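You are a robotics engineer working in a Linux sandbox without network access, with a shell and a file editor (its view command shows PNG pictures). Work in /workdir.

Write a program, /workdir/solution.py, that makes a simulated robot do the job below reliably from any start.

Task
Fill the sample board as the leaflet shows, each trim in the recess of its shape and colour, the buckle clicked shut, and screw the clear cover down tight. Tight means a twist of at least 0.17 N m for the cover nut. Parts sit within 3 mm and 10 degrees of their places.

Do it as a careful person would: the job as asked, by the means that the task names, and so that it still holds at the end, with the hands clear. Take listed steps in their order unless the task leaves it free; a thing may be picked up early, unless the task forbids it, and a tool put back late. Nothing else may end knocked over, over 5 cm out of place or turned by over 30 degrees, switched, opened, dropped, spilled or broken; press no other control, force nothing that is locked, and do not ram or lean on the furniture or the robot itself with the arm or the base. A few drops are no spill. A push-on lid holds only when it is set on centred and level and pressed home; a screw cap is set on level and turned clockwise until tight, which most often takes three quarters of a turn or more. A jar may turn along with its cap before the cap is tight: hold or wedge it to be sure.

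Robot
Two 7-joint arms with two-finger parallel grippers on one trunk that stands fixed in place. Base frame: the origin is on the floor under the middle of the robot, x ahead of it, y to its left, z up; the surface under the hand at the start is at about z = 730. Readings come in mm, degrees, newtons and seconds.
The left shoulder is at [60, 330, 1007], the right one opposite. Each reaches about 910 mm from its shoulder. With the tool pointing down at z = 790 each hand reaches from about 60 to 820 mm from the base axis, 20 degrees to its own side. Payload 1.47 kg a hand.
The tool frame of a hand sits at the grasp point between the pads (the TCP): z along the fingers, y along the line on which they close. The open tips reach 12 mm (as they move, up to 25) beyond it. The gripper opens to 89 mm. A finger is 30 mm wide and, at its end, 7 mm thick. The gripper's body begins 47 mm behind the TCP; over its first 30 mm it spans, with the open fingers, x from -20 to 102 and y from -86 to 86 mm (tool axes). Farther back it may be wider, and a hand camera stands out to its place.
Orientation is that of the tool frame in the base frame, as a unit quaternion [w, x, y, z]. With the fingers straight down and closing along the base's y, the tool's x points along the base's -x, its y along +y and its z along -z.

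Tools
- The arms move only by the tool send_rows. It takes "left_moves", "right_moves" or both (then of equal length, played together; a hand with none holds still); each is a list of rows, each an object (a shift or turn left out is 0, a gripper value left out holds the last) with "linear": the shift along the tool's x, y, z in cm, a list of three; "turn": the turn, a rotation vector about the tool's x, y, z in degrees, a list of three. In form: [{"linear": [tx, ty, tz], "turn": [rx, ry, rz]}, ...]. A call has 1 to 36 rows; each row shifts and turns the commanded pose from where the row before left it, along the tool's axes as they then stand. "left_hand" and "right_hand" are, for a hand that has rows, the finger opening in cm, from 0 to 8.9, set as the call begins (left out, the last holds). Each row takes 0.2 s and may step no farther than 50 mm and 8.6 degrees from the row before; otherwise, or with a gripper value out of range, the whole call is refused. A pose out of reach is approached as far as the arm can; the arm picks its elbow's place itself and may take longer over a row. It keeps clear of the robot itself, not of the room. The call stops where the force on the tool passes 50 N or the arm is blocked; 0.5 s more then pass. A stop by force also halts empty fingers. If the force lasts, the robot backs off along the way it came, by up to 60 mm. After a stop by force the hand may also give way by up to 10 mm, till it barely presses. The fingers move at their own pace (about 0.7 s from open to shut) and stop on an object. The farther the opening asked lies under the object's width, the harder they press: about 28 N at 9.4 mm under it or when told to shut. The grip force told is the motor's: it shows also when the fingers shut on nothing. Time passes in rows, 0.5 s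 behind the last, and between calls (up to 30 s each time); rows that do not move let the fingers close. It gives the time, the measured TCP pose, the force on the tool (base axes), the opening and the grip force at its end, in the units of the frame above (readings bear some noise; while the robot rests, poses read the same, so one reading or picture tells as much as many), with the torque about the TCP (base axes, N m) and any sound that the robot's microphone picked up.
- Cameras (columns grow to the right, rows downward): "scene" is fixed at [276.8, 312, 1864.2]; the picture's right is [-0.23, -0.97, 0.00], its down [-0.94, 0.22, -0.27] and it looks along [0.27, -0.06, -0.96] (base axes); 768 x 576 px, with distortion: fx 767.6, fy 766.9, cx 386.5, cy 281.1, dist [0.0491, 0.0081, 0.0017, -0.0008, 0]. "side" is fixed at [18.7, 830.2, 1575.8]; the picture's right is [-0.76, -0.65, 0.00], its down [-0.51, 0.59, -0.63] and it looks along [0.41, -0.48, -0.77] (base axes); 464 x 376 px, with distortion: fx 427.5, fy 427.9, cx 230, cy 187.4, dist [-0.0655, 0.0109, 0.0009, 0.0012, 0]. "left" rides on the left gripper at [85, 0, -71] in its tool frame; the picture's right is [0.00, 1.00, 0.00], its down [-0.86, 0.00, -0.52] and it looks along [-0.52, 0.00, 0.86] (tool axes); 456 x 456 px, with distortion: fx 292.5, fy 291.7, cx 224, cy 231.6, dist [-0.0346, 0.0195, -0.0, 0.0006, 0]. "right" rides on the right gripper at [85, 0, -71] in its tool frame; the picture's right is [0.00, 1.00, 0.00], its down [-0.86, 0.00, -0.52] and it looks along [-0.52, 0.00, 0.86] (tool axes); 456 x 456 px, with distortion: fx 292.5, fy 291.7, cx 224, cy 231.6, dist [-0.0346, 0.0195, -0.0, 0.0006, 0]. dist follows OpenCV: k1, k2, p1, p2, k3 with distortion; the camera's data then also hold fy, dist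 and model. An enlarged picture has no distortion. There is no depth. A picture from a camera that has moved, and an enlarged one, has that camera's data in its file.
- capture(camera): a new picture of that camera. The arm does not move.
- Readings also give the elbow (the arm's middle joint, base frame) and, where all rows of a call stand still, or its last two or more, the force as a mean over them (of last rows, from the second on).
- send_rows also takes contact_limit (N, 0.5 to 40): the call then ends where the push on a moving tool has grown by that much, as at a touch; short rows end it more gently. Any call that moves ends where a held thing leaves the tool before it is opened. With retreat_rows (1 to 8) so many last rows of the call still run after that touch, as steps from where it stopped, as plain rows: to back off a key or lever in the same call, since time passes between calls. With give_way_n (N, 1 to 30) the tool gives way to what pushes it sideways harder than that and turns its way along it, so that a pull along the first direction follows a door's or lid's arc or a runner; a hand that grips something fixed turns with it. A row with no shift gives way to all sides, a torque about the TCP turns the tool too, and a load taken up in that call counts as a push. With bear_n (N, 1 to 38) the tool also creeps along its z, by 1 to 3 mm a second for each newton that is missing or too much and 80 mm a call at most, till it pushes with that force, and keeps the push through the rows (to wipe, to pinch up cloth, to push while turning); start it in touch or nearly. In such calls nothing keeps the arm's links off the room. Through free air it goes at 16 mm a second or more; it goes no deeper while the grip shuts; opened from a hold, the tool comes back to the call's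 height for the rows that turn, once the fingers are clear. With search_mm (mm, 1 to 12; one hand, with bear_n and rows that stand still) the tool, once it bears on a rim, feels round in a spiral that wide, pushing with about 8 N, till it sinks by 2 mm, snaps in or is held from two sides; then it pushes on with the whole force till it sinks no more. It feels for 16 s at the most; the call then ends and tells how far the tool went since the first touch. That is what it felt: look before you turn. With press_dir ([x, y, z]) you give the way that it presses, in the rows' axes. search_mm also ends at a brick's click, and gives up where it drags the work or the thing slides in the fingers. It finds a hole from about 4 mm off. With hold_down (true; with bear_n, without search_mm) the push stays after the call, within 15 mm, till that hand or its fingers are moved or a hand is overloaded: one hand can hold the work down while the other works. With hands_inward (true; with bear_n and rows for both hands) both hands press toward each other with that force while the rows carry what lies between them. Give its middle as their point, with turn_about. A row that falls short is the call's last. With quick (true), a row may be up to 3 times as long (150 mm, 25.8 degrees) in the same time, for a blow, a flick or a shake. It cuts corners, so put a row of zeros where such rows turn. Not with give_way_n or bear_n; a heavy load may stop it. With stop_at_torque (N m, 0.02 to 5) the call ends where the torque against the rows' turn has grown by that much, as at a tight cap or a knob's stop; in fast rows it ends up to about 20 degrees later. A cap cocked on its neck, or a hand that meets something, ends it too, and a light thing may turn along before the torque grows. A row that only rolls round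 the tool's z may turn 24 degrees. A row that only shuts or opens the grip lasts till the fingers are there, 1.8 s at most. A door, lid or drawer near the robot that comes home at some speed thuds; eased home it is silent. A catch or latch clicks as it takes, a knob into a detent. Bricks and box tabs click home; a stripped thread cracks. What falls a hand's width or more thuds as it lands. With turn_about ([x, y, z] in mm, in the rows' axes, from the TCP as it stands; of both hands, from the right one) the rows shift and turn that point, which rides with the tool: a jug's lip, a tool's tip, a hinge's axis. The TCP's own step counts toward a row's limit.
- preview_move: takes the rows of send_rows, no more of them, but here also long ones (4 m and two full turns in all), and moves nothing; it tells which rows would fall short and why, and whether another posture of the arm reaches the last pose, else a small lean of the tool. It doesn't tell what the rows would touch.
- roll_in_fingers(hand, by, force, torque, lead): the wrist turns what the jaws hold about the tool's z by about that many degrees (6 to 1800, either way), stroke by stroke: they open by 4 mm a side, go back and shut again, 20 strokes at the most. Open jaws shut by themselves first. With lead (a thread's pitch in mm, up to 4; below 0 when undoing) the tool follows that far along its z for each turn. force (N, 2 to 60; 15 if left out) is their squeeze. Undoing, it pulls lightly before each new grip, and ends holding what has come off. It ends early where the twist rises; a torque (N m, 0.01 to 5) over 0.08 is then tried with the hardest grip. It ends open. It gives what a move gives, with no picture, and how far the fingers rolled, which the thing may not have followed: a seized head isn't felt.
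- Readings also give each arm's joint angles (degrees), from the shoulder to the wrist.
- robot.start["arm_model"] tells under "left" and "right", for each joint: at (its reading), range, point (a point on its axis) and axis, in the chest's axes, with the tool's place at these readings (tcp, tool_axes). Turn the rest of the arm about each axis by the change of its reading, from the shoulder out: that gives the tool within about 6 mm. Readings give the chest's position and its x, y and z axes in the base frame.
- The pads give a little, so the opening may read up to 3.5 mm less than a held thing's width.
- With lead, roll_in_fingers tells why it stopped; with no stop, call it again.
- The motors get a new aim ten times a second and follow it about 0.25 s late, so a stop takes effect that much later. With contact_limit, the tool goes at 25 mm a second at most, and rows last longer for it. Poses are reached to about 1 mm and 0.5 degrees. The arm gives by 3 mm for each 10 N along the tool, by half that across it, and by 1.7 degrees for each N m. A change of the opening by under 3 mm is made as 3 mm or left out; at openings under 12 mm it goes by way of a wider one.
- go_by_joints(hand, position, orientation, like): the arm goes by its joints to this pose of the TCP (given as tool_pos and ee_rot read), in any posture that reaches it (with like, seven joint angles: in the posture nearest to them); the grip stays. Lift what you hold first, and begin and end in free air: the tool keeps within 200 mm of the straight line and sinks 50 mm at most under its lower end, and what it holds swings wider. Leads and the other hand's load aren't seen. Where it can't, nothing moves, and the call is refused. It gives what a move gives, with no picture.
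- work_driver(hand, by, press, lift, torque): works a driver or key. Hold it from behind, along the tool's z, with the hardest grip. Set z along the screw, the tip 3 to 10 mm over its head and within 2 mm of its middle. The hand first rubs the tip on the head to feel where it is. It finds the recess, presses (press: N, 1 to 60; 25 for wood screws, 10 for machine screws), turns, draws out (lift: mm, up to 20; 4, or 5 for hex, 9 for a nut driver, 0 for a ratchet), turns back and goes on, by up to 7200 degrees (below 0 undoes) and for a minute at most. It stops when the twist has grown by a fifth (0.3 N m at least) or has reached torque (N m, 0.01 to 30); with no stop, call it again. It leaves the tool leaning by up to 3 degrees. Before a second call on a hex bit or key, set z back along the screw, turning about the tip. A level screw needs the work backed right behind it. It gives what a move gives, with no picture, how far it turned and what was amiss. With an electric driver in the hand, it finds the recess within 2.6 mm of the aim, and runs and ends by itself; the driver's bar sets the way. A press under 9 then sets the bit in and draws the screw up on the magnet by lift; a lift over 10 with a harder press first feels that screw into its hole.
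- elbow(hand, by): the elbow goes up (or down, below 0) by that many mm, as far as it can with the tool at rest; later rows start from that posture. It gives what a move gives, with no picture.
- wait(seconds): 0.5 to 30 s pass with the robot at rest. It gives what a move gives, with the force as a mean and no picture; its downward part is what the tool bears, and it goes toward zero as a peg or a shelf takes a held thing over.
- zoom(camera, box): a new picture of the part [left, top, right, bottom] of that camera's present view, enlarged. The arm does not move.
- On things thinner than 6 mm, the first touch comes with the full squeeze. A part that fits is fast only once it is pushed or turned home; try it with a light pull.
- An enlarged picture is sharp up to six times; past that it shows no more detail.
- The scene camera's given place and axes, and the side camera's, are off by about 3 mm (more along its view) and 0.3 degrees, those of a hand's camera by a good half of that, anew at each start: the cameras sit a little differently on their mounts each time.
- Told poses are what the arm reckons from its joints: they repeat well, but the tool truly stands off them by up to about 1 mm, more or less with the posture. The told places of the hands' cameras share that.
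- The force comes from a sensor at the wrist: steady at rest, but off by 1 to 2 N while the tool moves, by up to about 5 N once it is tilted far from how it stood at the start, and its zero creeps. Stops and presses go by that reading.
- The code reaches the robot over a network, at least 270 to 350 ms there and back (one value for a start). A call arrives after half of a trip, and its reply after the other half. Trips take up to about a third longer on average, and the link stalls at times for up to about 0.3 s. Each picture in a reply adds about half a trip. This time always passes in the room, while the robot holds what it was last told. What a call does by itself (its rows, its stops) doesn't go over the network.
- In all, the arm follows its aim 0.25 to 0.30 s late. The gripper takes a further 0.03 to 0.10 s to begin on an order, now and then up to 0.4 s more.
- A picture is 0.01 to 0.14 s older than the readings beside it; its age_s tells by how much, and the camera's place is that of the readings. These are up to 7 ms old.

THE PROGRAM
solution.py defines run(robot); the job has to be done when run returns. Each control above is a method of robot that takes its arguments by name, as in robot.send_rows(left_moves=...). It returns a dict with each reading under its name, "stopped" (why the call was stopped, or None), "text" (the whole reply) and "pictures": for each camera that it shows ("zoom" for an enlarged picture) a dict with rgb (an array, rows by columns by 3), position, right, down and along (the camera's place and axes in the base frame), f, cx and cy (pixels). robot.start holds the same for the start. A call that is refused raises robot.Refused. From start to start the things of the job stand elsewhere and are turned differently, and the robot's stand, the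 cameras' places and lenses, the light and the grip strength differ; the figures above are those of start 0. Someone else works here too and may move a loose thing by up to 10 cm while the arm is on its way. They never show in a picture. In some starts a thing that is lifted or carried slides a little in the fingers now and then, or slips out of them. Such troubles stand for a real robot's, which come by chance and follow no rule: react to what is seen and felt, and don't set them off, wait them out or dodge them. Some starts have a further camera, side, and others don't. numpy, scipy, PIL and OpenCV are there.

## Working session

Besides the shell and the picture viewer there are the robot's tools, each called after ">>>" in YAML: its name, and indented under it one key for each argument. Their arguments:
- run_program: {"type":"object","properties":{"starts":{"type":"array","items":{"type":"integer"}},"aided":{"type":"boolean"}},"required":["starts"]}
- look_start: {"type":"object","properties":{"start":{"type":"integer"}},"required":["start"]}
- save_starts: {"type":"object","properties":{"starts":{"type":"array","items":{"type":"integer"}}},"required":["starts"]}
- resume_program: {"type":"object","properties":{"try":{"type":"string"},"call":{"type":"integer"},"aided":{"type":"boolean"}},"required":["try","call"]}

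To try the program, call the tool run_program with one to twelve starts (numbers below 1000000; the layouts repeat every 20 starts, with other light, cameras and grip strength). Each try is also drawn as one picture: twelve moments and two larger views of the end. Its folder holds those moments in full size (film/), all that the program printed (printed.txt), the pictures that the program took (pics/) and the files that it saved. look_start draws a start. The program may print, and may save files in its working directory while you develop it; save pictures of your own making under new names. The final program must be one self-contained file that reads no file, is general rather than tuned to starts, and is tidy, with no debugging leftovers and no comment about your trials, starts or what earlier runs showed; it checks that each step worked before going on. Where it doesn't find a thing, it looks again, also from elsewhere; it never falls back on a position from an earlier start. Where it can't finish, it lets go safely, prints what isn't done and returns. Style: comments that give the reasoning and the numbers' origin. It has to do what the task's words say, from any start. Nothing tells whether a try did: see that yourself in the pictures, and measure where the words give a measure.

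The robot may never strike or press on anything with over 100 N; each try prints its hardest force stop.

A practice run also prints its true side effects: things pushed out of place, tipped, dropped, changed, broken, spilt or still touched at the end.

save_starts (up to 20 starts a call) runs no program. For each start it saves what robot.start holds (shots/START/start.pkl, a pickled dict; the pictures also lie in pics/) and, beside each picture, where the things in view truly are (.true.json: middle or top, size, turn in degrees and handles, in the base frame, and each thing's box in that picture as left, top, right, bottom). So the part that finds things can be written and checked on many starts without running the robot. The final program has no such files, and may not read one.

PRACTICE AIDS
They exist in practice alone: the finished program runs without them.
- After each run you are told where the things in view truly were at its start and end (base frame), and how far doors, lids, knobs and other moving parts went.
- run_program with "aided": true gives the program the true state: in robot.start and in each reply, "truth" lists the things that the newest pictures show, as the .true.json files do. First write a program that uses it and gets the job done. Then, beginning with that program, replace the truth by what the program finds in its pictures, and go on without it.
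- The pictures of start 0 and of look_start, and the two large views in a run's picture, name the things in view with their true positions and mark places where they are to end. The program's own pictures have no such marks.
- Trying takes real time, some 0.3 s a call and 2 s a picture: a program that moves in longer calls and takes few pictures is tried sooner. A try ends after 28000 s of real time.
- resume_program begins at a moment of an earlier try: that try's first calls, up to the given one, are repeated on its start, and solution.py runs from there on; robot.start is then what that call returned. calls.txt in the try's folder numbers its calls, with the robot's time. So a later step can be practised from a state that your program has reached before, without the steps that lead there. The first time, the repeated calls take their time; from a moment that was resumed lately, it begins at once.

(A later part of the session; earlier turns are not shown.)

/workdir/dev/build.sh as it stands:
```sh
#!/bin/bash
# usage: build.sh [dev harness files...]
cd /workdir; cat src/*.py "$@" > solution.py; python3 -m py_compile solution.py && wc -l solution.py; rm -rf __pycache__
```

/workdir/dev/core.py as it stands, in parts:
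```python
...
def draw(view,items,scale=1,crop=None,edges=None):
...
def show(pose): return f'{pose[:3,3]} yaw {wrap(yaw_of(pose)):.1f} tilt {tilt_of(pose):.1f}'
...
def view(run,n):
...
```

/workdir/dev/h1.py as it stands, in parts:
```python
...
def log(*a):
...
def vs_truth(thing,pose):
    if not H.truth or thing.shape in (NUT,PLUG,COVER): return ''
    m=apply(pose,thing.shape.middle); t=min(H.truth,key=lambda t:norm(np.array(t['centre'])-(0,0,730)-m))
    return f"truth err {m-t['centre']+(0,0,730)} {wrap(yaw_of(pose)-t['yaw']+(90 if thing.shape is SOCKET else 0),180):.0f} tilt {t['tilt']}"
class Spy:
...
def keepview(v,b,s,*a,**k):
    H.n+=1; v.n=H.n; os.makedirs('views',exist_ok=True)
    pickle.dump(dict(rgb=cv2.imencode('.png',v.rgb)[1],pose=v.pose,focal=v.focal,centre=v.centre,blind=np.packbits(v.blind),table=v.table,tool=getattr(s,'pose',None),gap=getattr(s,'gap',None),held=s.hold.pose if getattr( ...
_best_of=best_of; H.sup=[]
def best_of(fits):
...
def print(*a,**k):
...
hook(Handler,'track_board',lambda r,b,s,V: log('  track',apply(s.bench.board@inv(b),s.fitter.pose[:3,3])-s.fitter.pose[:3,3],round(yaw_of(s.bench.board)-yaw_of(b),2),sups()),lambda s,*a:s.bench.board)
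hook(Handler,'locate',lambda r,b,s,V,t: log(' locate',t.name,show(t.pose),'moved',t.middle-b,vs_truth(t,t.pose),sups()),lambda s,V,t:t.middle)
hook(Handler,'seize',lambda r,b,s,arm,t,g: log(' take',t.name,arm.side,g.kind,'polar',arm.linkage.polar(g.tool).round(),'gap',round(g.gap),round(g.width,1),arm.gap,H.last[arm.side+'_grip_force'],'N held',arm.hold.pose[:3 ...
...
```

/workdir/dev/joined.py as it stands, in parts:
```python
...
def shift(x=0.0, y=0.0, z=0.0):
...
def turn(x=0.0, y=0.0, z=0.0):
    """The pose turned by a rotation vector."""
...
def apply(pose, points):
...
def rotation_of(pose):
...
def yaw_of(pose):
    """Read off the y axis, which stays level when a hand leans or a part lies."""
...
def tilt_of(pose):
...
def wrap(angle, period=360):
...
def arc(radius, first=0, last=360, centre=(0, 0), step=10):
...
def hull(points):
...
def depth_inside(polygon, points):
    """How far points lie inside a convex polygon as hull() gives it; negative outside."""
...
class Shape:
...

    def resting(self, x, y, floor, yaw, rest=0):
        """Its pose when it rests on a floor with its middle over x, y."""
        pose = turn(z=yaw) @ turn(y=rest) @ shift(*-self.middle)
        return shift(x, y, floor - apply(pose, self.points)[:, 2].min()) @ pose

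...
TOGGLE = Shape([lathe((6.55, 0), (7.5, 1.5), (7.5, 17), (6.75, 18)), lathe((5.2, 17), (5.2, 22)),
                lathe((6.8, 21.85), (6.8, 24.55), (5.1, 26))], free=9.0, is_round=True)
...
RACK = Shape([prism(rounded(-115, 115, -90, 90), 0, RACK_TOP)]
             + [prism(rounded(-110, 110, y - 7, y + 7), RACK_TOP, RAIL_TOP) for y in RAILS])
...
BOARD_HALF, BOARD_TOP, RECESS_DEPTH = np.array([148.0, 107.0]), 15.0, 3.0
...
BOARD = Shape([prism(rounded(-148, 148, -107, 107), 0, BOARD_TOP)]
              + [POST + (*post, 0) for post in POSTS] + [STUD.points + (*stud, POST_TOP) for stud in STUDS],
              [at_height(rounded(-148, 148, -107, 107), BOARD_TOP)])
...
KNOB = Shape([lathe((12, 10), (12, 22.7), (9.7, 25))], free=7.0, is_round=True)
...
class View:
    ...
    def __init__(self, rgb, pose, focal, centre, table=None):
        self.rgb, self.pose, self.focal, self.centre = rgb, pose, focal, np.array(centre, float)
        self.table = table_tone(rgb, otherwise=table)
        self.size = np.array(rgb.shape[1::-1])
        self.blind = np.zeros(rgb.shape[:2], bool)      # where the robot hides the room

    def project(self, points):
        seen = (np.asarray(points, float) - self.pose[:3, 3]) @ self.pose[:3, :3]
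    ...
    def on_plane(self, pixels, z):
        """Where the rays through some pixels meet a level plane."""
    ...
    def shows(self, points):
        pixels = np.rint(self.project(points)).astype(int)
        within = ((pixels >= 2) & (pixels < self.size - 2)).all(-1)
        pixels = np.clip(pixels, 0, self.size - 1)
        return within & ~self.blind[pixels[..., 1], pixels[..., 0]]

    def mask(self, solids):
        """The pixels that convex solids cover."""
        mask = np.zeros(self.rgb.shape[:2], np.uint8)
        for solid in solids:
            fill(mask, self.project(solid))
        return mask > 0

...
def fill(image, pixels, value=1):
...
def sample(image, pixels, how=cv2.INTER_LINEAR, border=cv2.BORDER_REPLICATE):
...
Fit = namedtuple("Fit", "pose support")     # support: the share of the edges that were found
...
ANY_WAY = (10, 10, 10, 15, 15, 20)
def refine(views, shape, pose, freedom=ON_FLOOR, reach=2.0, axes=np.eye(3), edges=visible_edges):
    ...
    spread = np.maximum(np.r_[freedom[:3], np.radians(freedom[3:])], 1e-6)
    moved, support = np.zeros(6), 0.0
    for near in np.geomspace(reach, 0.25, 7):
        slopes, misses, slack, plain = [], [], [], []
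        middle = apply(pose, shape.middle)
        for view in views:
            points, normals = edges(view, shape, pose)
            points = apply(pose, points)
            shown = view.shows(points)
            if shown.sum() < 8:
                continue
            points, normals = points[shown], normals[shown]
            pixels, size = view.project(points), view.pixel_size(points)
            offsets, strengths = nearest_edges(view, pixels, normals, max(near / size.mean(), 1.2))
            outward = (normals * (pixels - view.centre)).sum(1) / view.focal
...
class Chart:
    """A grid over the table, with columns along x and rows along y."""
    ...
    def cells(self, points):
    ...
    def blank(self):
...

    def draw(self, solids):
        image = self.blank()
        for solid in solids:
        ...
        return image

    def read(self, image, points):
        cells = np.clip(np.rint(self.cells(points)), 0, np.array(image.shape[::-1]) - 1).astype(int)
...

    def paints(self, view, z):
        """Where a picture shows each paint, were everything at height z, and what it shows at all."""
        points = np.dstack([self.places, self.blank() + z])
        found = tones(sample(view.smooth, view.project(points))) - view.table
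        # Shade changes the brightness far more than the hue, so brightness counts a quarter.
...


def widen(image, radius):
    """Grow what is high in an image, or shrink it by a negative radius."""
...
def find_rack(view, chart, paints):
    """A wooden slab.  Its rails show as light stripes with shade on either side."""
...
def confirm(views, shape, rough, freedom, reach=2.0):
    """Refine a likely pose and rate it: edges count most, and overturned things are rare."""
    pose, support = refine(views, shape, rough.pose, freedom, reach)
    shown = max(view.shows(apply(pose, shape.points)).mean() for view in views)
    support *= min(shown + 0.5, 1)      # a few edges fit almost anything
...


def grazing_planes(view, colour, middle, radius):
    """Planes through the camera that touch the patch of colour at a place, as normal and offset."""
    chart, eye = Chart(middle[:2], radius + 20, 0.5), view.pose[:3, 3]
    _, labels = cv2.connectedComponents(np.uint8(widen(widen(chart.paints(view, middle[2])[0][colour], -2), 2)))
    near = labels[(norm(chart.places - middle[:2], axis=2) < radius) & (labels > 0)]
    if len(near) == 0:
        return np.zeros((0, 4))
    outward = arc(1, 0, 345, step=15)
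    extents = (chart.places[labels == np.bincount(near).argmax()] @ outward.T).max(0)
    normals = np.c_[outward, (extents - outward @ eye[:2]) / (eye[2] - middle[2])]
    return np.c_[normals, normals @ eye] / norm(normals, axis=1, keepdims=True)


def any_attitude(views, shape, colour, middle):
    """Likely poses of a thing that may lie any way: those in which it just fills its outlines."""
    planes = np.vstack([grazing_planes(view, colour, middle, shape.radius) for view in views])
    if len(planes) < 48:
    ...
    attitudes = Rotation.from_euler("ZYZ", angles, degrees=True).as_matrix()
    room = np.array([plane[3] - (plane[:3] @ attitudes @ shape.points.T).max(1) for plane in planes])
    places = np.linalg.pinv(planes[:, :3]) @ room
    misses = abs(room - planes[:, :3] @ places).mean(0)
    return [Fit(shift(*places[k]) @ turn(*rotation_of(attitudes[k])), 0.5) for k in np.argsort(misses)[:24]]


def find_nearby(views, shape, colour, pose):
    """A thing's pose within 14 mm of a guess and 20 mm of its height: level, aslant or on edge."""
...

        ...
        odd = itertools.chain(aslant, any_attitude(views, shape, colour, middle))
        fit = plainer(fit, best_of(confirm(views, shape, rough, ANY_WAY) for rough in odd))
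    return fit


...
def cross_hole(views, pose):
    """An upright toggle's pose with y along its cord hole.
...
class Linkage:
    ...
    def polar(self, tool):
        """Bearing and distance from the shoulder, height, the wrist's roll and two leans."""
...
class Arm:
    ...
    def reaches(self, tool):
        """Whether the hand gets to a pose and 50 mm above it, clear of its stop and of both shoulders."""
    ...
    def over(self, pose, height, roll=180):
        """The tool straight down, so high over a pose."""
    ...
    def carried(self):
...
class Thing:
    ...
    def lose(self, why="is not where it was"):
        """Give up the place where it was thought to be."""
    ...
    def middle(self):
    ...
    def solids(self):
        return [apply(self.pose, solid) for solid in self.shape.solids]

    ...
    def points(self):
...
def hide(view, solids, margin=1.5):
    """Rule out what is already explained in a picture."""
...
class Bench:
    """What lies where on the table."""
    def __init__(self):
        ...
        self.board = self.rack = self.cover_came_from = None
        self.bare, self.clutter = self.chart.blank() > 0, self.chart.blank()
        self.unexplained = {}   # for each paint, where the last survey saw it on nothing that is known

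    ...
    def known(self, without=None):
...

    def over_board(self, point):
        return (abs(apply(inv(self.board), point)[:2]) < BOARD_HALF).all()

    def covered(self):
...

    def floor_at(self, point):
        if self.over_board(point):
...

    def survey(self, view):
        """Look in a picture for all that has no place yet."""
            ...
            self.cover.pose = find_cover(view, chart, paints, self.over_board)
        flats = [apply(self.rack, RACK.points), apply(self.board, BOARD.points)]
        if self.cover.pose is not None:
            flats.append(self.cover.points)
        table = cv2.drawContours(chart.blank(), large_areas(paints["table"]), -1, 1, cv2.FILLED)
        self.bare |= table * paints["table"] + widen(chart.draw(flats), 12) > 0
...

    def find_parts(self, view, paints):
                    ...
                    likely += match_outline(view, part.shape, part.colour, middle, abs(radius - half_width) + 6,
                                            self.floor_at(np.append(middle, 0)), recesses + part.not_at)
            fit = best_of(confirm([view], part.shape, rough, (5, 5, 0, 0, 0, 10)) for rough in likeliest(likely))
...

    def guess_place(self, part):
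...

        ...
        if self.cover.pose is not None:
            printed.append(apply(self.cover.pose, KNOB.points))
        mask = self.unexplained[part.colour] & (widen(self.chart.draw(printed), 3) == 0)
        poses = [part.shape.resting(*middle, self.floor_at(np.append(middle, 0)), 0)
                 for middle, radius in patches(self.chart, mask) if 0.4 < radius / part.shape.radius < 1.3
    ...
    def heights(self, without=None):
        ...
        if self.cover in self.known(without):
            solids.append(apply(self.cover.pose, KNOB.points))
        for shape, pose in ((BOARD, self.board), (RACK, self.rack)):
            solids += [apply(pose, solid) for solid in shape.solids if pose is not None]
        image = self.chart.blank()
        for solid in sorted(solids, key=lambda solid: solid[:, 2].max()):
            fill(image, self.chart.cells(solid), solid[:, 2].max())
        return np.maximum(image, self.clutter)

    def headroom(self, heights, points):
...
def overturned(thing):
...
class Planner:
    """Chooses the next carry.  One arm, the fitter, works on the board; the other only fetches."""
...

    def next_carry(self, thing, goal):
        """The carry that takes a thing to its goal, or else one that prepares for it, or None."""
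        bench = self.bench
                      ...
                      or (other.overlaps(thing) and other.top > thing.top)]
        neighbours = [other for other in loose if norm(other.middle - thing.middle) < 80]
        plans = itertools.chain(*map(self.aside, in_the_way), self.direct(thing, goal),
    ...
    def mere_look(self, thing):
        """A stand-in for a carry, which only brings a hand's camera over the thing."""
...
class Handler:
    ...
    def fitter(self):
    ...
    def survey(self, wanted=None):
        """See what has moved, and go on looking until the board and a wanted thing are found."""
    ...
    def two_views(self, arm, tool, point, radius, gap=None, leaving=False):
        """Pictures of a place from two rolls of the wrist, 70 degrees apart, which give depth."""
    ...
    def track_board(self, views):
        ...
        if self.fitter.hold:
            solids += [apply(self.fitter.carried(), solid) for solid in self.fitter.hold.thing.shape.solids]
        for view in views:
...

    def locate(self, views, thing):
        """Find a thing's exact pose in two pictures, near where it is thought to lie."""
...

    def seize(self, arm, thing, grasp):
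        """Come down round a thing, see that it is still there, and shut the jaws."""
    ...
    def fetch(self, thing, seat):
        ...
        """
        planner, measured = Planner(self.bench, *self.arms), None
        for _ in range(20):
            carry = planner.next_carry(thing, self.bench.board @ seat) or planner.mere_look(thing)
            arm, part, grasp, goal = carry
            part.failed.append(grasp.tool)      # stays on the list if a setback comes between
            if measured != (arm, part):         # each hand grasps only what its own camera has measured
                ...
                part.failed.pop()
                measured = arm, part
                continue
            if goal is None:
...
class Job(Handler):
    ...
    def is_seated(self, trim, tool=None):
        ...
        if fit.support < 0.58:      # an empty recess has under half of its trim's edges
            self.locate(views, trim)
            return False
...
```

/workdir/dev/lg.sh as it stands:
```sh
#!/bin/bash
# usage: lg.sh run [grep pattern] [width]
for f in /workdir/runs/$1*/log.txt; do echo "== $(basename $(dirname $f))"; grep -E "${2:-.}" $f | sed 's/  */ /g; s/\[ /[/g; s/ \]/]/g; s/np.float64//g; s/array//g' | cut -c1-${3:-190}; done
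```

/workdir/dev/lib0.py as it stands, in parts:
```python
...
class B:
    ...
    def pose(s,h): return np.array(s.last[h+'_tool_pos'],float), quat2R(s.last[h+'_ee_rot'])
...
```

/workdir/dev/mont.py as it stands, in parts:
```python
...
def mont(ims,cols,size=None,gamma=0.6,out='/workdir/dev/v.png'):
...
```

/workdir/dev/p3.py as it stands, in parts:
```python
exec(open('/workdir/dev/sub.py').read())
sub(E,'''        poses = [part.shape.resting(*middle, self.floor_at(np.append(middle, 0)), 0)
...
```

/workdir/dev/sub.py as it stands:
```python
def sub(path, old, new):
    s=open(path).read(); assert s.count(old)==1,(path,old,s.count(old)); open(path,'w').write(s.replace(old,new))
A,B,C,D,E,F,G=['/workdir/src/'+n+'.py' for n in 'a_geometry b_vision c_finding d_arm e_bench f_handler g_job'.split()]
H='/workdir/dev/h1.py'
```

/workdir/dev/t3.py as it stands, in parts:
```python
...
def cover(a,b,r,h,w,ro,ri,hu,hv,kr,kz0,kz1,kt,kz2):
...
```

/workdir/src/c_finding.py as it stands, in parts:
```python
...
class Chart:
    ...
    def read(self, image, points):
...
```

```bash
cd /workdir && for f in runs/026*/log.txt; do tail -8 $f | cut -c1-160 | grep -v '^ *$' | tail -5; done; dev/lg.sh 026_start51 '!!|locate|take|SEATED' 170 | grep -v "PRINT\|!! goal\|left the tool" | sed -E 's/moved \[[^]]*\]//; s/N held.*sup/sup/; s/truth err/te/' | head -70
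```

```text
  File "solution.py", line 692, in any_attitude
    return [Fit(shift(*places[k]) @ turn(*rotation_of(attitudes[k])), 0.5) for k in np.argsort(misses)[:24]]
                       ~~~~~~^^^
IndexError: index 987 is out of bounds for axis 0 with size 3
 378   797 real 630 {'zoom': 127, 'go_by_joints': 62, 'send_rows': 295} cpu 104
  File "solution.py", line 692, in any_attitude
    return [Fit(shift(*places[k]) @ turn(*rotation_of(attitudes[k])), 0.5) for k in np.argsort(misses)[:24]]
                       ~~~~~~^^^
IndexError: index 2741 is out of bounds for axis 0 with size 3
  90   210 real 204 {'zoom': 36, 'go_by_joints': 34, 'send_rows': 47} cpu 54
  File "solution.py", line 692, in any_attitude
    return [Fit(shift(*places[k]) @ turn(*rotation_of(attitudes[k])), 0.5) for k in np.argsort(misses)[:24]]
                       ~~~~~~^^^
IndexError: index 3171 is out of bounds for axis 0 with size 3
  69   154 real 169 {'zoom': 34, 'go_by_joints': 29, 'send_rows': 28} cpu 44
== 026_start51
 44 103 locate blue rope lock [328.68 -149. 0.97] yaw 121.3 tilt 0.0  te [-0.32 0. 0.52] 0 tilt 0 sup [0.09, 0.18, 0.72, 0.74] view 10
 48 111 take blue rope lock left square polar [-61. 549. 29. 182. -0. 0.] gap 49 37.3 36.8 28.3 sup [0.85] view 11
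 49 113 !! DROP blue rope lock rack
 53 119 !! SETBACK in seat_trim the blue rope lock has slipped sup [] view 11
 71 156 locate blue rope lock [322.96 -168.78 0.53] yaw -65.4 tilt 0.0  te [-1.04 0.22 0.08] -0 tilt 180 sup [0.1, 0.19, 0.78, 0.76] view 14
 75 164 take blue rope lock left square polar [-62. 564. 29. 177. 0. 0.] gap 49 37.3 36.8 27.0 sup [0.87] view 15
 86 182 SEATED blue rope lock [0.21 -0.53 -0.64] yaw -0.5 tilt 1.4 te [-0.45 -0.35 -0.17] -0 tilt 180 sup [0.79] view 19
 90 191 locate green rope lock [312.5 -335.59 0.31] yaw -159.7 tilt 0.0  te [-0.5 0.41 -0.14] 0 tilt 0 sup [0.11, 0.18, 0.76, 0.77] view 21
 94 204 take green rope lock left square polar [-69. 712. 29. 89. 0. -0.] gap 49 37.3 36.8 28.1 sup [0.91] view 22
 95 206 !! DROP green rope lock board
 96 210 !! SETBACK in pass_over the green rope lock has slipped sup [] view 22
 113 240 locate green rope lock [419.66 126.56 15.48] yaw -120.0 tilt 0.0  te [-0.34 -0.44 0.03] 0 tilt 0 sup [0.1, 0.18, 0.77, 0.79] view 
 117 248 take green rope lock left square polar [-29. 413. 44. 269. -0. 0.] gap 49 37.3 36.8 27.8 sup [0.88] view 26
 128 265 SEATED green rope lock [0.06 0.2 -0.8] yaw 0.8 tilt 1.8 te [-0.57 -0.77 -0.22] 1 tilt 0 sup [0.78] view 30
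 132 274 locate yellow rope lock [268.42 48.11 0.88] yaw 89.8 tilt 0.0  te [0.42 0.11 0.43] -0 tilt 0 sup [0.11, 0.19, 0.8, 0.8] view 32
 136 287 take yellow rope lock left square polar [-54. 350. 29. 323. -0. -0.] gap 43 37.3 36.8 28.2 sup [0.89] view 33
 137 288 !! DROP yellow rope lock gap
 141 295 !! SETBACK in seat_trim the yellow rope lock has slipped sup [] view 33
 159 332 locate 20 mm strap ring [468.15 -66.14 19.59] yaw -91.0 tilt 0.0  te [0.15 -0.14 0.59] 0 tilt 0 sup [0.12, 0.11, 0.19, 0.85] view 
 163 340 take 20 mm strap ring left square polar [-44. 569. 46. 313. -0. -0.] gap 36 24.5 24.5 27.9 sup [0.97] view 37
 169 355 !! mere look yellow rope lock [459.01 -16.83 0.] yaw 76.4 tilt 0.0
 173 365 locate yellow rope lock [455.78 -17. 17.23] yaw 77.1 tilt 9.9  te [-0.16 -0.16 0.7] -1 tilt 10 sup [0.1, 0.11, 0.48, 0.75] view 3
 177 379 take yellow rope lock left rough polar [-41. 526. 39. 343. -0. -0.] gap 55 45.4 45.1 27.5 sup [0.84] view 40
 187 402 locate yellow rope lock [246.42 44.8 0.84] yaw -147.7 tilt 0.0  te [-0.58 -0.2 0.39] 0 tilt 0 sup [0.09, 0.1, 0.18, 0.81] view 42
 191 410 take yellow rope lock left square polar [-57. 341. 29. 269. -0. 0.] gap 49 37.3 36.8 27.3 sup [0.86] view 43
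 193 415 !! SETBACK in pass_over the yellow rope lock has slipped sup [] view 43
 210 446 locate yellow rope lock [435.11 107.49 15.76] yaw -108.1 tilt 0.0  te [-0.89 -0.51 0.31] -0 tilt 0 sup [0.12, 0.19, 0.77, 0.78] vi
 214 459 take yellow rope lock left square polar [-32. 438. 44. 283. -0. -0.] gap 43 37.3 36.8 27.5 sup [0.85] view 47
 225 476 SEATED yellow rope lock [-0.3 -0.21 -0.59] yaw -0.0 tilt 1.3 te [-0.01 -0.45 0.09] 0 tilt 0 sup [0.83] view 51
 229 487 locate red rope lock [333.4 -81.54 0.44] yaw 1.1 tilt 0.0  te [-0.6 0.46 -0.01] 0 tilt 0 sup [0.12, 0.11, 0.19, 0.83] view 53
 233 494 take red rope lock left square polar [-56. 494. 29. 58. 0. -0.] gap 49 37.3 36.8 27.2 sup [0.91] view 54
 234 496 !! DROP red rope lock rack
 238 503 !! SETBACK in seat_trim the red rope lock has slipped sup [] view 54
 256 536 locate red rope lock [481.55 -50.17 18.39] yaw -13.7 tilt 15.3  te [0.01 -0.22 0.74] 1 tilt 15 sup [0.09, 0.14, 0.47, 0.81] view 57
 260 546 take red rope lock left rough polar [-42. 568. 41. 103. 0. 0.] gap 56 43.6 43.0 26.9 sup [0.9] view 58
 270 564 locate red rope lock [317.74 -54.1 0.07] yaw -4.3 tilt 0.0  te [-0.26 -0.1 -0.38] -0 tilt 0 sup [0.11, 0.18, 0.79, 0.82] view 60
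 274 571 take red rope lock left square polar [-56. 462. 29. 52. 0. -0.] gap 49 37.3 36.8 27.7 sup [0.93] view 61
 286 599 SEATED red rope lock [0.03 -0.08 -1.] yaw 0.0 tilt 1.9 te [-0.76 -0.78 -0.48] 0 tilt 0 sup [0.77] view 65
 290 610 locate white rope lock [227.88 -36.45 0.83] yaw -156.8 tilt 0.0  te [-0.12 0.55 0.38] 0 tilt 0 sup [0.09, 0.1, 0.18, 0.83] view 67
 294 622 take white rope lock left square polar [-65. 403. 29. 269. -0. 0.] gap 49 37.3 36.8 28.1 sup [0.86] view 68
 295 624 !! DROP white rope lock gap
 299 631 !! SETBACK in seat_trim the white rope lock has slipped sup [] view 68
 316 662 locate white rope lock [463.65 -36.64 19.89] yaw -133.0 tilt 0.0  te [-0.35 0.36 0.44] -0 tilt 0 sup [0.18, 0.12, 0.19, 0.81] view
 320 669 take white rope lock left square polar [-42. 545. 48. 269. -0. 0.] gap 49 37.3 36.8 28.3 sup [0.86] view 72
 331 687 SEATED white rope lock [0.28 0.38 -0.49] yaw 0.2 tilt 1.5 te [-0.36 -0.17 0.2] 0 tilt 0 sup [0.8] view 76
 335 697 locate 38 mm strap ring [467.02 -136.17 19.95] yaw -90.9 tilt 0.0  te [0.02 -0.17 0.95] 0 tilt 0 sup [0.19, 0.19, 0.88] view 78
 339 703 take 38 mm strap ring left square polar [-49. 619. 46. 318. -0. -0.] gap 46 33.5 33.2 27.9 sup [0.95] view 79
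 340 705 !! DROP 38 mm strap ring gap
 344 711 !! SETBACK in seat_trim the 38 mm strap ring has slipped sup [] view 79
 361 748 locate 38 mm ladder buckle [403.08 -74.9 19.81] yaw -90.9 tilt 0.0  te [0.08 0.1 0.81] 0 tilt 0 sup [0.1, 0.1, 0.19, 0.85] view 82
 365 756 take 38 mm ladder buckle left square polar [-50. 531. 46. 319. -0. -0.] gap 55 42.9 42.7 27.6 sup [0.93] view 83
 371 772 !! mere look 38 mm strap ring [410.88 -24.09 0.] yaw -108.7 tilt 0.0
 378 797 !! Traceback (most recent call last):
 self.locate(self.two_views(arm, grasp.tool, part.middle, part.shape.radius + 20, grasp.gap), part)
 File "solution.py", line 1608, in locate
```

```bash
cd /workdir && sed -i 's/shift(\*places\[k\])/shift(*places[:, k])/' src/c_finding.py && cat > dev/g2.py <<'E'
exec(open('/workdir/dev/core.py').read())
ims=[]
for n in (11,15):
    v=view('026_start51',n); im=v.rgb[:,:,2].astype(np.float32); im=np.clip((im-np.percentile(im,1))/(np.percentile(im,99.5)-np.percentile(im,1)),0,1)
    ims.append(cv2.resize(np.uint8(im*255),(640,640)))
mont(ims,2,gamma=1)
E
python3 dev/g2.py; grep -h "tilt 1[0-9][0-9] sup" runs/02[345]*/log.txt | grep SEATED | cut -c1-60; grep -c "has slipped\." runs/02[345]*/printed.txt | awk -F: '{s+=$2} END{print s}'
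```

```text
 208   423 SEATED white rope lock [-0.62  0.3  -0.18] yaw -0
20
```

View /workdir/dev/v.png

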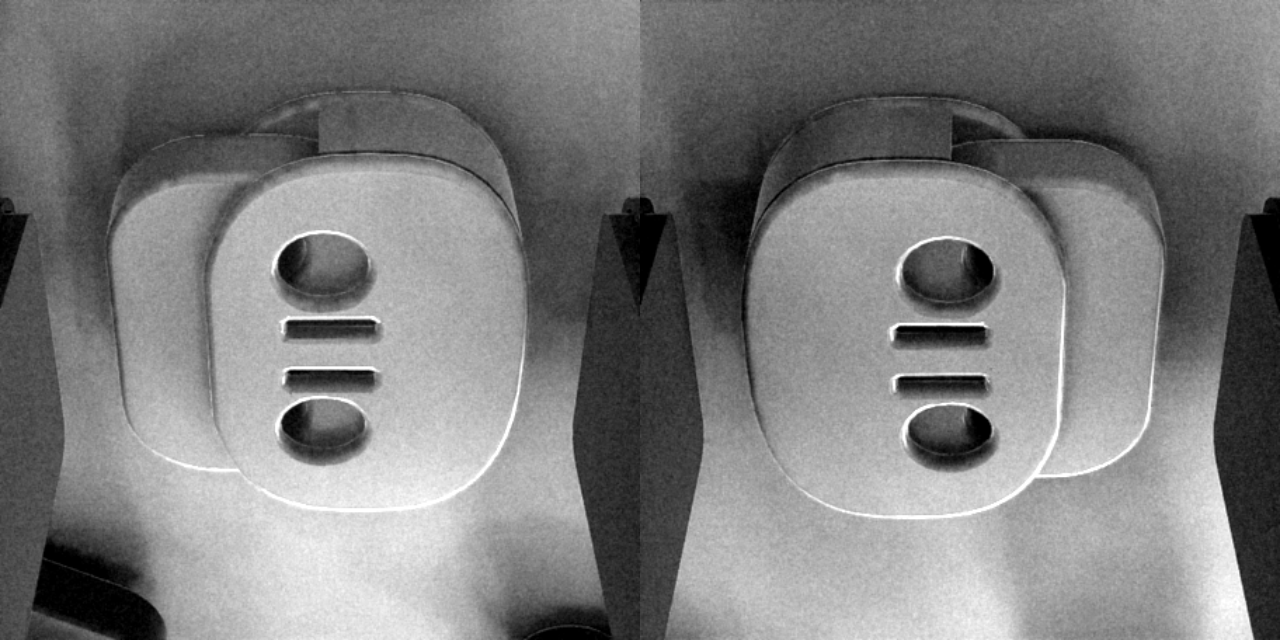

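```bash
cd /workdir && cat > dev/p4.py <<'E'
exec(open('/workdir/dev/sub.py').read())
sub(C,'''    def read(self, image, points):''','''    def relief(self, solids):
        """How high solids stand over each cell."""
        image = self.blank()
        for solid in sorted(solids, key=lambda solid: solid[:, 2].max()):
            fill(image, self.cells(solid), solid[:, 2].max())
        return image

    def read(self, image, points):''')
sub(A,'''    def resting(self, x, y''','''    def at(self, pose):
        return [apply(pose, solid) for solid in self.solids]

    def resting(self, x, y''')
s=open(E).read(); a=s.index('    def floor_at('); b=s.index('    def survey(')
s=s[:a]+'''    def floor_under(self, middle, radius):
        """The height on which a patch of that size would rest."""
        return np.percentile(self.chart.read(self.floors, arc(0.7 * radius, centre=middle)), 85)

'''+s[b:]; open(E,'w').write(s)
sub(E,'''        flats = [apply(self.rack, RACK.points), apply(self.board, BOARD.points)]
        if self.cover.pose is not None:
            flats.append(self.cover.points)
''','''        flats = RACK.at(self.rack) + BOARD.at(self.board)[:1]
        if self.cover.pose is not None:
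            flats += self.cover.solids
        self.floors = chart.relief(flats)
''')
sub(E,'self.floor_at(np.append(middle, 0)), recesses','self.floor_under(middle, radius), recesses')
sub(E,'self.floor_at(np.append(middle, 0)), 0)','self.floor_under(middle, radius), 0)')
sub(E,'self.bare, self.clutter = self.chart.blank() > 0, self.chart.blank()','self.bare, self.floors, self.clutter = self.chart.blank() > 0, self.chart.blank(), self.chart.blank()')
sub(E,'''            solids += [apply(pose, solid) for solid in shape.solids if pose is not None]
        image = self.chart.blank()
        for solid in sorted(solids, key=lambda solid: solid[:, 2].max()):
            fill(image, self.chart.cells(solid), solid[:, 2].max())
        return np.maximum(image, self.clutter)
''','''            solids += [] if pose is None else shape.at(pose)
        return np.maximum(self.chart.relief(solids), self.clutter)
''')
sub(E,'            solids.append(apply(self.cover.pose, KNOB.points))','            solids += KNOB.at(self.cover.pose)')
sub(E,'            printed.append(apply(self.cover.pose, KNOB.points))','            printed += KNOB.at(self.cover.pose)')
sub(E,'        return [apply(self.pose, solid) for solid in self.shape.solids]','        return self.shape.at(self.pose)')
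sub(F,'[apply(self.fitter.carried(), solid) for solid in self.fitter.hold.thing.shape.solids]','self.fitter.hold.thing.shape.at(self.fitter.carried())')
sub(E,'''    def next_carry(self, thing, goal):
        """The carry that takes a thing to its goal, or else one that prepares for it, or None."""''','''    def next_carry(self, thing, goal, seen_closely):
        """The carry that takes a thing to its goal, or else one that prepares for it, or None."""''')
sub(E,'neighbours = [other for other in loose if norm(other.middle - thing.middle) < 80]','neighbours = [other for other in loose if seen_closely and norm(other.middle - thing.middle) < 80]')
sub(F,'''        planner, measured = Planner(self.bench, *self.arms), None
        for _ in range(20):
            carry = planner.next_carry(thing, self.bench.board @ seat) or planner.mere_look(thing)
            arm, part, grasp, goal = carry
''','''        planner, measured, seen_closely = Planner(self.bench, *self.arms), None, False
        for _ in range(20):
            arm, part, grasp, goal = (planner.next_carry(thing, self.bench.board @ seat, seen_closely)
                                      or planner.mere_look(thing))
''')
sub(F,'''                measured = arm, part
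''','''                measured, seen_closely = (arm, part), seen_closely or part is thing
''')
E
python3 dev/p4.py; cat > dev/g7.py <<'E'
exec(open('/workdir/dev/core.py').read())
b=Bench(); T={t.name:t for t in b.parts}; ims=[]
for r,n,name in eval(sys.argv[1]):
    n=n or len(glob.glob(f'runs/{r}*/views/*'))
    V=[view(r,k) for k in (n-1,n)]; t=time.time(); f=find_nearby(V,T[name].shape,T[name].colour,V[0].d['poses'][name]); print(name,n,show(f.pose),apply(f.pose,T[name].shape.middle),round(f.support,2),round(time.time()-t,1))
    ims+=[cv2.resize(draw(v,[(T[name].shape,f.pose)]),(300,300),interpolation=cv2.INTER_AREA) for v in V]
mont(ims,6,gamma=1)
E
python3 dev/g7.py "[('026_start51',0,'38 mm strap ring'),('026_start53',0,'blue rope lock'),('026_start56',0,'blue rope lock')]"
```

```text
38 mm strap ring 85 [408.83 -24.77  13.56] yaw -109.4 tilt 25.1 [408.82 -23.5   16.28] 0.57 3.1
blue rope lock 17 [484.8  141.81   8.37] yaw 0.8 tilt 32.8 [484.91 138.81  13.04] 0.59 4.8
blue rope lock 14 [569.68  94.08   1.2 ] yaw -83.8 tilt 0.0 [569.68  94.08   6.75] 0.29 4.3
```

View /workdir/dev/v.png

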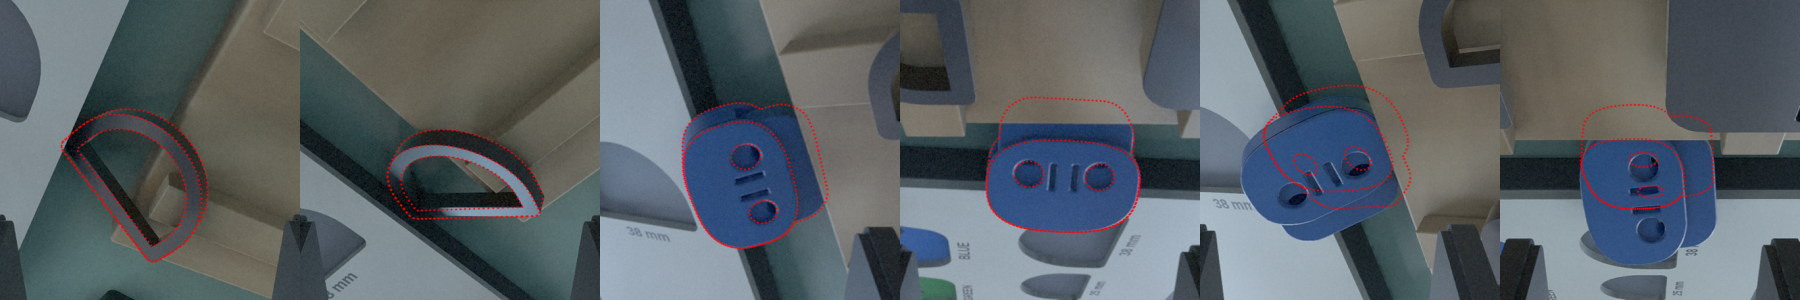

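```bash
cd /workdir && cat > dev/p5.py <<'E'
exec(open('/workdir/dev/sub.py').read())
sub(B,'''hides the room
''','''hides the room
        self.slabs = []     # outline and height of what may hide low things behind it
''')
sub(B,'''        pixels = np.clip(pixels, 0, self.size - 1)
''','''        for outline, top in self.slabs:
            within &= (points[..., 2] > top - 2) | (depth_inside(outline, self.on_plane(pixels, top)) < 0)
        pixels = np.clip(pixels, 0, self.size - 1)
''')
sub(C,'''    _, labels = cv2.connectedComponents(np.uint8(widen(widen(chart.paints(view, middle[2])[0][colour], -2), 2)))
''','''    mask = chart.paints(view, middle[2])[0][colour]
    if colour == "black":       # the board's sides are as dark
        pixels, (outline, top) = view.project(chart.points(middle[2])), view.slabs[0]
        foot, rim = (depth_inside(outline, view.on_plane(pixels, z)) for z in (0, top))
        mask &= (foot < -2) | (rim > 1)
    _, labels = cv2.connectedComponents(np.uint8(widen(widen(mask, -2), 2)))
''')
sub(C,'''        points = np.dstack([self.places, self.blank() + z])
''','''        points = self.points(z)
''')
sub(C,'''    def draw(self, solids):''','''    def points(self, z):
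        return np.dstack([self.places, self.blank() + z])

    def draw(self, solids):''')
sub(C,'''    places = np.linalg.pinv(planes[:, :3]) @ room
    misses = abs(room - planes[:, :3] @ places).mean(0)
    return [Fit(shift(*places[:, k]) @ turn(*rotation_of(attitudes[k])), 0.5) for k in np.argsort(misses)[:24]]
''','''    # Part of an outline may be hidden, so the planes that disagree count less and less.
    normals, agree = planes[:, :3], np.ones_like(room)
    for _ in range(6):
        weighted = normals.T * agree[:, None]
        places = np.linalg.solve(weighted @ normals, weighted @ room[..., None])[..., 0]
        agree = 1 / (1 + ((room - places @ normals.T) / 1.2) ** 2)
    return [Fit(shift(*places[k]) @ turn(*rotation_of(attitudes[k])), 0.5) for k in np.argsort(-agree.sum(1))[:30]]
''')
sub(C,'room = np.array([plane[3]','room = np.transpose([plane[3]')
s=open(F).read(); a=s.index('    def locate('); b=s.index('    def seize(')
s=s[:a]+'''    def locate(self, arm, thing, views):
        """Find a thing's exact pose near where it is thought to lie; in doubt, look from behind too."""
        def search(views):
            for view in views:
                view.slabs = [(hull(solid), solid[:, 2].max()) for solid in self.bench.slabs()]
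                hide(view, [solid for other in self.bench.known(thing) for solid in other.solids
                            if other.top > thing.middle[2] and other in self.bench.parts])
            return find_nearby(views, shape, thing.colour, thing.pose)

        shape = thing.shape
        fit = search(views)
        behind = arm.over(thing.pose, 30, np.clip((arm.linkage.polar(arm.aim)[3] + 180) % 360, 20, 340))
        if fit.support < 0.62 and arm.reaches(behind):
            views = views + self.two_views(arm, behind, thing.middle, shape.radius + 20, 70)
            fit = search(views)
        # The picture on a recess's floor may pass for a thing, but for one that is sunk in the board.
        lowest = BOARD_TOP - RECESS_DEPTH if self.bench.over_board(fit.pose[:3, 3], shape.radius) else 0
        if fit.support < 0.52 or apply(fit.pose, shape.points)[:, 2].min() < lowest - 3:
            thing.lose()
        thing.pose = fit.pose
        if shape is TOGGLE and not overturned(thing):
            thing.pose = cross_hole(views, thing.pose)

'''+s[b:]; open(F,'w').write(s)
sub(F,'self.locate(self.two_views(arm, grasp.tool, part.middle, part.shape.radius + 20, grasp.gap), part)','self.locate(arm, part, self.two_views(arm, grasp.tool, part.middle, part.shape.radius + 20, grasp.gap))')
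sub(G,'self.locate(views, trim)','self.locate(arm, trim, views)')
sub(E,'''    def over_board(self, point):
        return (abs(apply(inv(self.board), point)[:2]) < BOARD_HALF).all()
''','''    def over_board(self, point, inset=0):
        return (abs(apply(inv(self.board), point)[:2]) < BOARD_HALF - inset).all()

    def slabs(self):
        return BOARD.at(self.board)[:1] + RACK.at(self.rack)
''')
sub(E,'''        flats = RACK.at(self.rack) + BOARD.at(self.board)[:1]
        if self.cover.pose is not None:
            flats += self.cover.solids
''','''        flats = self.slabs() + ([] if self.cover.pose is None else self.cover.solids)
''')
sub(H,"lambda r,b,s,V,t: log(' locate'","lambda r,b,s,arm,t,V: log(' locate'")
sub(H,"lambda s,V,t:t.middle)","lambda s,arm,t,V:t.middle)")
sub(H,"rack=H.job.bench.rack,","rack=H.job.bench.rack,truth=H.truth,")
E
python3 dev/p5.py; cat > dev/g7.py <<'E'
exec(open('/workdir/dev/core.py').read())
b=Bench(); T={t.name:t for t in b.parts}; ims=[]
for r,n,k,name in eval(sys.argv[1]):
    n=n or len(glob.glob(f'runs/{r}*/views/*'))
    V=[view(r,j) for j in range(n-k+1,n+1)]; d=V[0].d; b.board=d['board']; b.rack=d.get('rack')
    if b.rack is None: v=view(r,8); v.blind[:]=False; b.rack=find_rack(v,b.chart,b.chart.paints(v,10)[0])
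    for t in b.parts: t.pose=d['poses'].get(t.name)
    t=T[name]
    for v in V:
        v.slabs=[(hull(s),s[:,2].max()) for s in b.slabs()]
        hide(v,[s for o in b.known(t) for s in o.solids if o.top>t.middle[2]])
    t0=time.time(); f=find_nearby(V,t.shape,t.colour,t.pose); m=apply(f.pose,t.shape.middle)
    tr=min(d.get('truth') or [dict(centre=[0,0,0],tilt=0,yaw=0)],key=lambda x:norm(np.array(x['centre'])-(0,0,730)-m))
    print(name,n,m,round(wrap(yaw_of(f.pose))),round(tilt_of(f.pose)),'sup',round(f.support,2),round(time.time()-t0,1),'s | truth',tr['centre'],tr['yaw'],tr['tilt'])
    ims+=[cv2.resize(draw(v,[(t.shape,f.pose)]),(240,240),interpolation=cv2.INTER_AREA) for v in V]
mont(ims,8,gamma=1)
E
python3 dev/g7.py "[('026_start51',0,2,'38 mm strap ring'),('026_start53',0,2,'blue rope lock'),('026_start56',0,2,'blue rope lock'),('026_start51',39,2,'yellow rope lock'),('026_start51',57,2,'red rope lock'),('026_start51',25,2,'green rope lock')]"
```

```text
38 mm strap ring 85 [405.07 -22.36  -2.32] -118 18 sup 0.45 2.1 s | truth [0, 0, 0] 0 0
blue rope lock 17 [484.91 139.02  14.65] 0 11 sup 0.4 6.1 s | truth [0, 0, 0] 0 0
blue rope lock 14 [570.99  96.92   8.63] 77 0 sup 0.37 5.5 s | truth [0, 0, 0] 0 0
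yellow rope lock 39 [454.84 -17.16  22.7 ] 77 10 sup 0.77 1.1 s | truth [0, 0, 0] 0 0
red rope lock 57 [483.01 -50.22  23.74] -14 15 sup 0.81 1.1 s | truth [0, 0, 0] 0 0
green rope lock 25 [419.66 126.56  21.03] -120 0 sup 0.77 1.2 s | truth [0, 0, 0] 0 0
```

```bash
cd /workdir && cat > dev/g8.py <<'E'
exec(open('/workdir/dev/core.py').read())
b=Bench(); T={t.name:t for t in b.parts}; ims=[]
_cc=cv2.connectedComponents
for r,n,k,name in eval(sys.argv[1]):
    n=n or len(glob.glob(f'runs/{r}*/views/*'))
    V=[view(r,j) for j in range(n-k+1,n+1)]; d=V[0].d; b.board=d['board']; b.rack=d.get('rack')
    if b.rack is None: v=view(r,8); v.blind[:]=False; b.rack=find_rack(v,b.chart,b.chart.paints(v,10)[0])
    t=T[name]; t.pose=d['poses'][name]
    for v in V:
        v.slabs=[(hull(s),s[:,2].max()) for s in b.slabs()]
        c=Chart(t.middle[:2],t.shape.radius+20,.5); im=sample(v.rgb,v.project(c.points(t.middle[2])))[:,:,::-1]; im=(255*(im/255.)**.6).astype(np.uint8).copy()
        def cc(m): cv2.drawContours(im,cv2.findContours(m,cv2.RETR_LIST,1)[0],-1,(0,255,255),1); return _cc(m)
        cv2.connectedComponents=cc; grazing_planes(v,t.colour,t.middle,t.shape.radius); cv2.connectedComponents=_cc
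        ims.append(cv2.resize(im,(240,240)))
    print(name,[(round(wrap(yaw_of(f.pose))),round(tilt_of(f.pose)),round(f.pose[2,3]),round(confirm(V,t.shape,f,ANY_WAY).support,2)) for f in any_attitude(V,t.shape,t.colour,t.middle)[:10]])
mont(ims,8,gamma=1)
E
python3 dev/g8.py "[('026_start51',0,2,'38 mm strap ring'),('026_start53',0,2,'blue rope lock'),('026_start56',0,2,'blue rope lock')]" | sed 's/np.float64//g'
```

```text
38 mm strap ring [(15, 85, -49, (0.28)), (120, 10, -67, (0.34)), (120, 10, -68, (0.34)), (16, 85, -52, (0.28)), (120, 10, -67, (0.35)), (-145, 85, -51, (0.32)), (120, 10, -68, (0.35)), (120, 25, -66, (0.37)), (99, 55, -33, (0.3)), (-153, 85, -42, (0.32))]
blue rope lock [(165, 10, 10, (0.29)), (165, 10, 10, (0.28)), (-180, 10, 10, (0.3)), (180, 10, 10, (0.31)), (0, 10, 9, (0.32)), (165, 10, 9, (0.31)), (0, 10, 9, (0.34)), (150, 10, 9, (0.32)), (15, 10, 9, (0.33)), (165, 10, 10, (0.29))]
blue rope lock [(0, 10, 5, (0.33)), (165, 10, 7, (0.31)), (133, 25, 6, (0.32)), (180, 10, 6, (0.28)), (0, 10, 5, (0.32)), (117, 25, 6, (0.35)), (15, 10, 5, (0.3)), (-81, 40, 8, (0.26)), (165, 10, 7, (0.31)), (103, 25, 7, (0.35))]
```

View /workdir/dev/v.png

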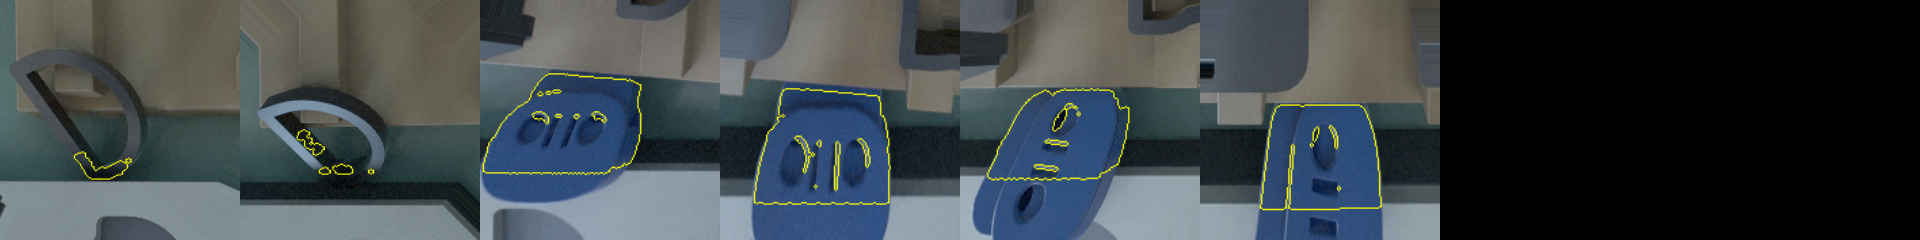

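```bash
cd /workdir && cat > dev/p6.py <<'E'
exec(open('/workdir/dev/sub.py').read())
sub(B,'''        for outline, top in self.slabs:
            within &= (points[..., 2] > top - 2) | (depth_inside(outline, self.on_plane(pixels, top)) < 0)
''','')
sub(B,'''    def mask(self, solids):''','''    def shows_past_slabs(self, points):
        shown, pixels = self.shows(points), self.project(points)
        for outline, top in self.slabs:
            shown &= (points[:, 2] > top - 2) | (depth_inside(outline, self.on_plane(pixels, top)) < 0)
        return shown

    def mask(self, solids):''')
sub(B,'            shown = view.shows(points)','            shown = view.shows_past_slabs(points)')
sub(C,'shown = max(view.shows(apply','shown = max(view.shows_past_slabs(apply')
sub(C,'''    planes = np.vstack([grazing_planes(view, colour, middle, shape.radius) for view in views])''','''    middle = np.maximum(middle, (-np.inf, -np.inf, BOARD_TOP))
    planes = np.vstack([grazing_planes(view, colour, middle, shape.radius) for view in views])''')
E
python3 dev/p6.py; L="[('026_start51',0,2,'38 mm strap ring'),('026_start53',0,2,'blue rope lock'),('026_start56',0,2,'blue rope lock')]"; python3 dev/g7.py "$L";python3 dev/g8.py "$L" | sed 's/np.float64//g'
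```

```text
38 mm strap ring 85 [408.92 -23.34  16.44] -109 24 sup 0.54 3.5 s | truth [0, 0, 0] 0 0
blue rope lock 17 [484.92 138.82  13.04] 1 33 sup 0.68 5.7 s | truth [0, 0, 0] 0 0
blue rope lock 14 [569.71  94.42  16.53] -85 36 sup 0.73 5.0 s | truth [0, 0, 0] 0 0
38 mm strap ring [(-80, 70, -44, (0.22)), (100, 70, -42, (0.24)), (94, 70, -46, (0.24)), (-86, 70, -48, (0.26)), (-165, 70, -46, (0.25)), (-106, 70, -41, (0.26)), (-75, 70, -43, (0.37)), (136, 70, -42, (0.27)), (-127, 70, -42, (0.27)), (-108, 55, -57, (0.28))]
blue rope lock [(0, 10, 10, (0.41)), (0, 10, 10, (0.41)), (0, 10, 10, (0.41)), (0, 25, 8, (0.68)), (15, 10, 10, (0.43)), (15, 25, 8, (0.67)), (15, 10, 10, (0.41)), (180, 10, 12, (0.34)), (-165, 10, 12, (0.32)), (0, 10, 10, (0.44))]
blue rope lock [(-74, 25, 10, (0.72)), (-75, 25, 10, (0.73)), (0, 25, 10, (0.31)), (-76, 25, 11, (0.73)), (-75, 10, 11, (0.59)), (-73, 25, 9, (0.72)), (-75, 10, 12, (0.56)), (104, 25, 10, (0.38)), (0, 10, 12, (0.28)), (-60, 10, 11, (0.36))]
```

View /workdir/dev/v.png

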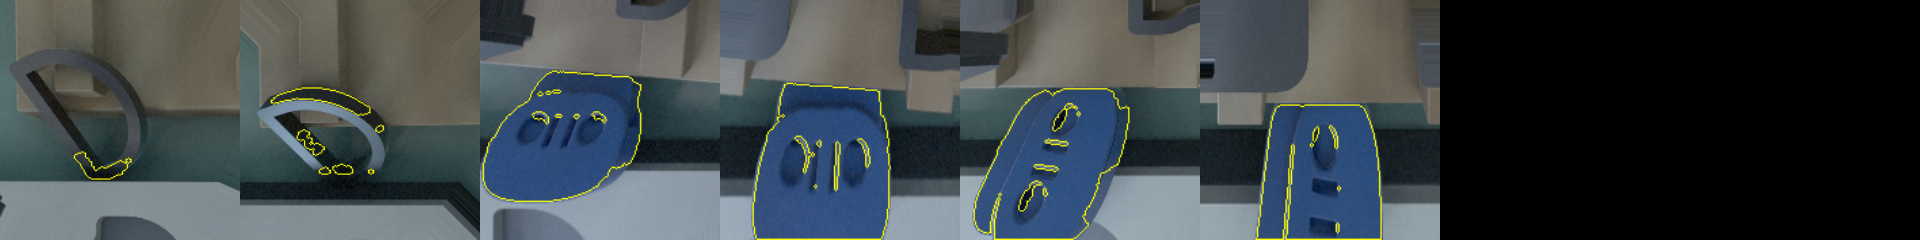

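```bash
cd /workdir && cat > dev/p7.py <<'E'
exec(open('/workdir/dev/sub.py').read())
s=open(C).read(); a=s.index('def grazing_planes('); b=s.index('    outward = arc(1, 0, 345')
s=s[:a]+'''def grazing_planes(view, colour, middle, radius):
    """Planes through the camera that touch the patch of colour at a place, as normal and offset."""
    chart, eye = Chart(middle[:2], radius + 35, 0.5), view.pose[:3, 3]
    paints, _ = chart.paints(view, middle[2])
    mask = paints[colour]
    if colour == "black":
        # Aslant it may shine in any grey, as the board does; and the board's sides are black too.
        pixels, (outline, top) = view.project(chart.points(middle[2])), view.slabs[0]
        foot, rim = (depth_inside(outline, view.on_plane(pixels, z)) for z in (0, top))
        mask = np.where(rim > 1, mask, (mask | paints["board"] | paints["white"]) & (np.maximum(foot, rim) < -2))
    _, labels, _, centres = cv2.connectedComponentsWithStats(np.uint8(widen(widen(mask, -2), 2)))
    near = norm(centres - chart.cells(middle), axis=1) * chart.step < radius
    patch = chart.places[near[labels] & (labels > 0)]
    if len(patch) == 0:
        return np.zeros((0, 4))
'''+s[b:]; open(C,'w').write(s)
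sub(C,'(chart.places[labels == np.bincount(near).argmax()] @ outward.T)','(patch @ outward.T)')
sub(C,'best_of(confirm(views, shape, rough, ANY_WAY) for rough in odd))','best_of(confirm(views, shape, rough, ANY_WAY, 3.0) for rough in odd))')
sub(F,'thing.middle, shape.radius + 20, 70)','thing.middle, shape.radius + 35, 70)')
E
python3 dev/p7.py; sed -i 's/connectedComponents/connectedComponentsWithStats/g; s/radius+20/radius+35/; s/t.pose=d\[.poses.\]\[name\]/t.pose=d["poses"][name]; t.pose=shift(z=max(15-t.middle[2],0))@t.pose/' dev/g8.py; L="[('026_start51',0,2,'38 mm strap ring'),('026_start53',0,2,'blue rope lock'),('026_start56',0,2,'blue rope lock')]"; python3 dev/g7.py "$L"; dev/build.sh dev/h1.py dev/e4.py
```

```text
38 mm strap ring 85 [408.56 -23.88  15.85] -110 27 sup 0.79 3.4 s | truth [0, 0, 0] 0 0
blue rope lock 17 [484.92 138.81  13.04] 1 33 sup 0.68 7.3 s | truth [0, 0, 0] 0 0
blue rope lock 14 [569.7   94.44  16.51] -85 36 sup 0.73 5.9 s | truth [0, 0, 0] 0 0
2247 solution.py
```

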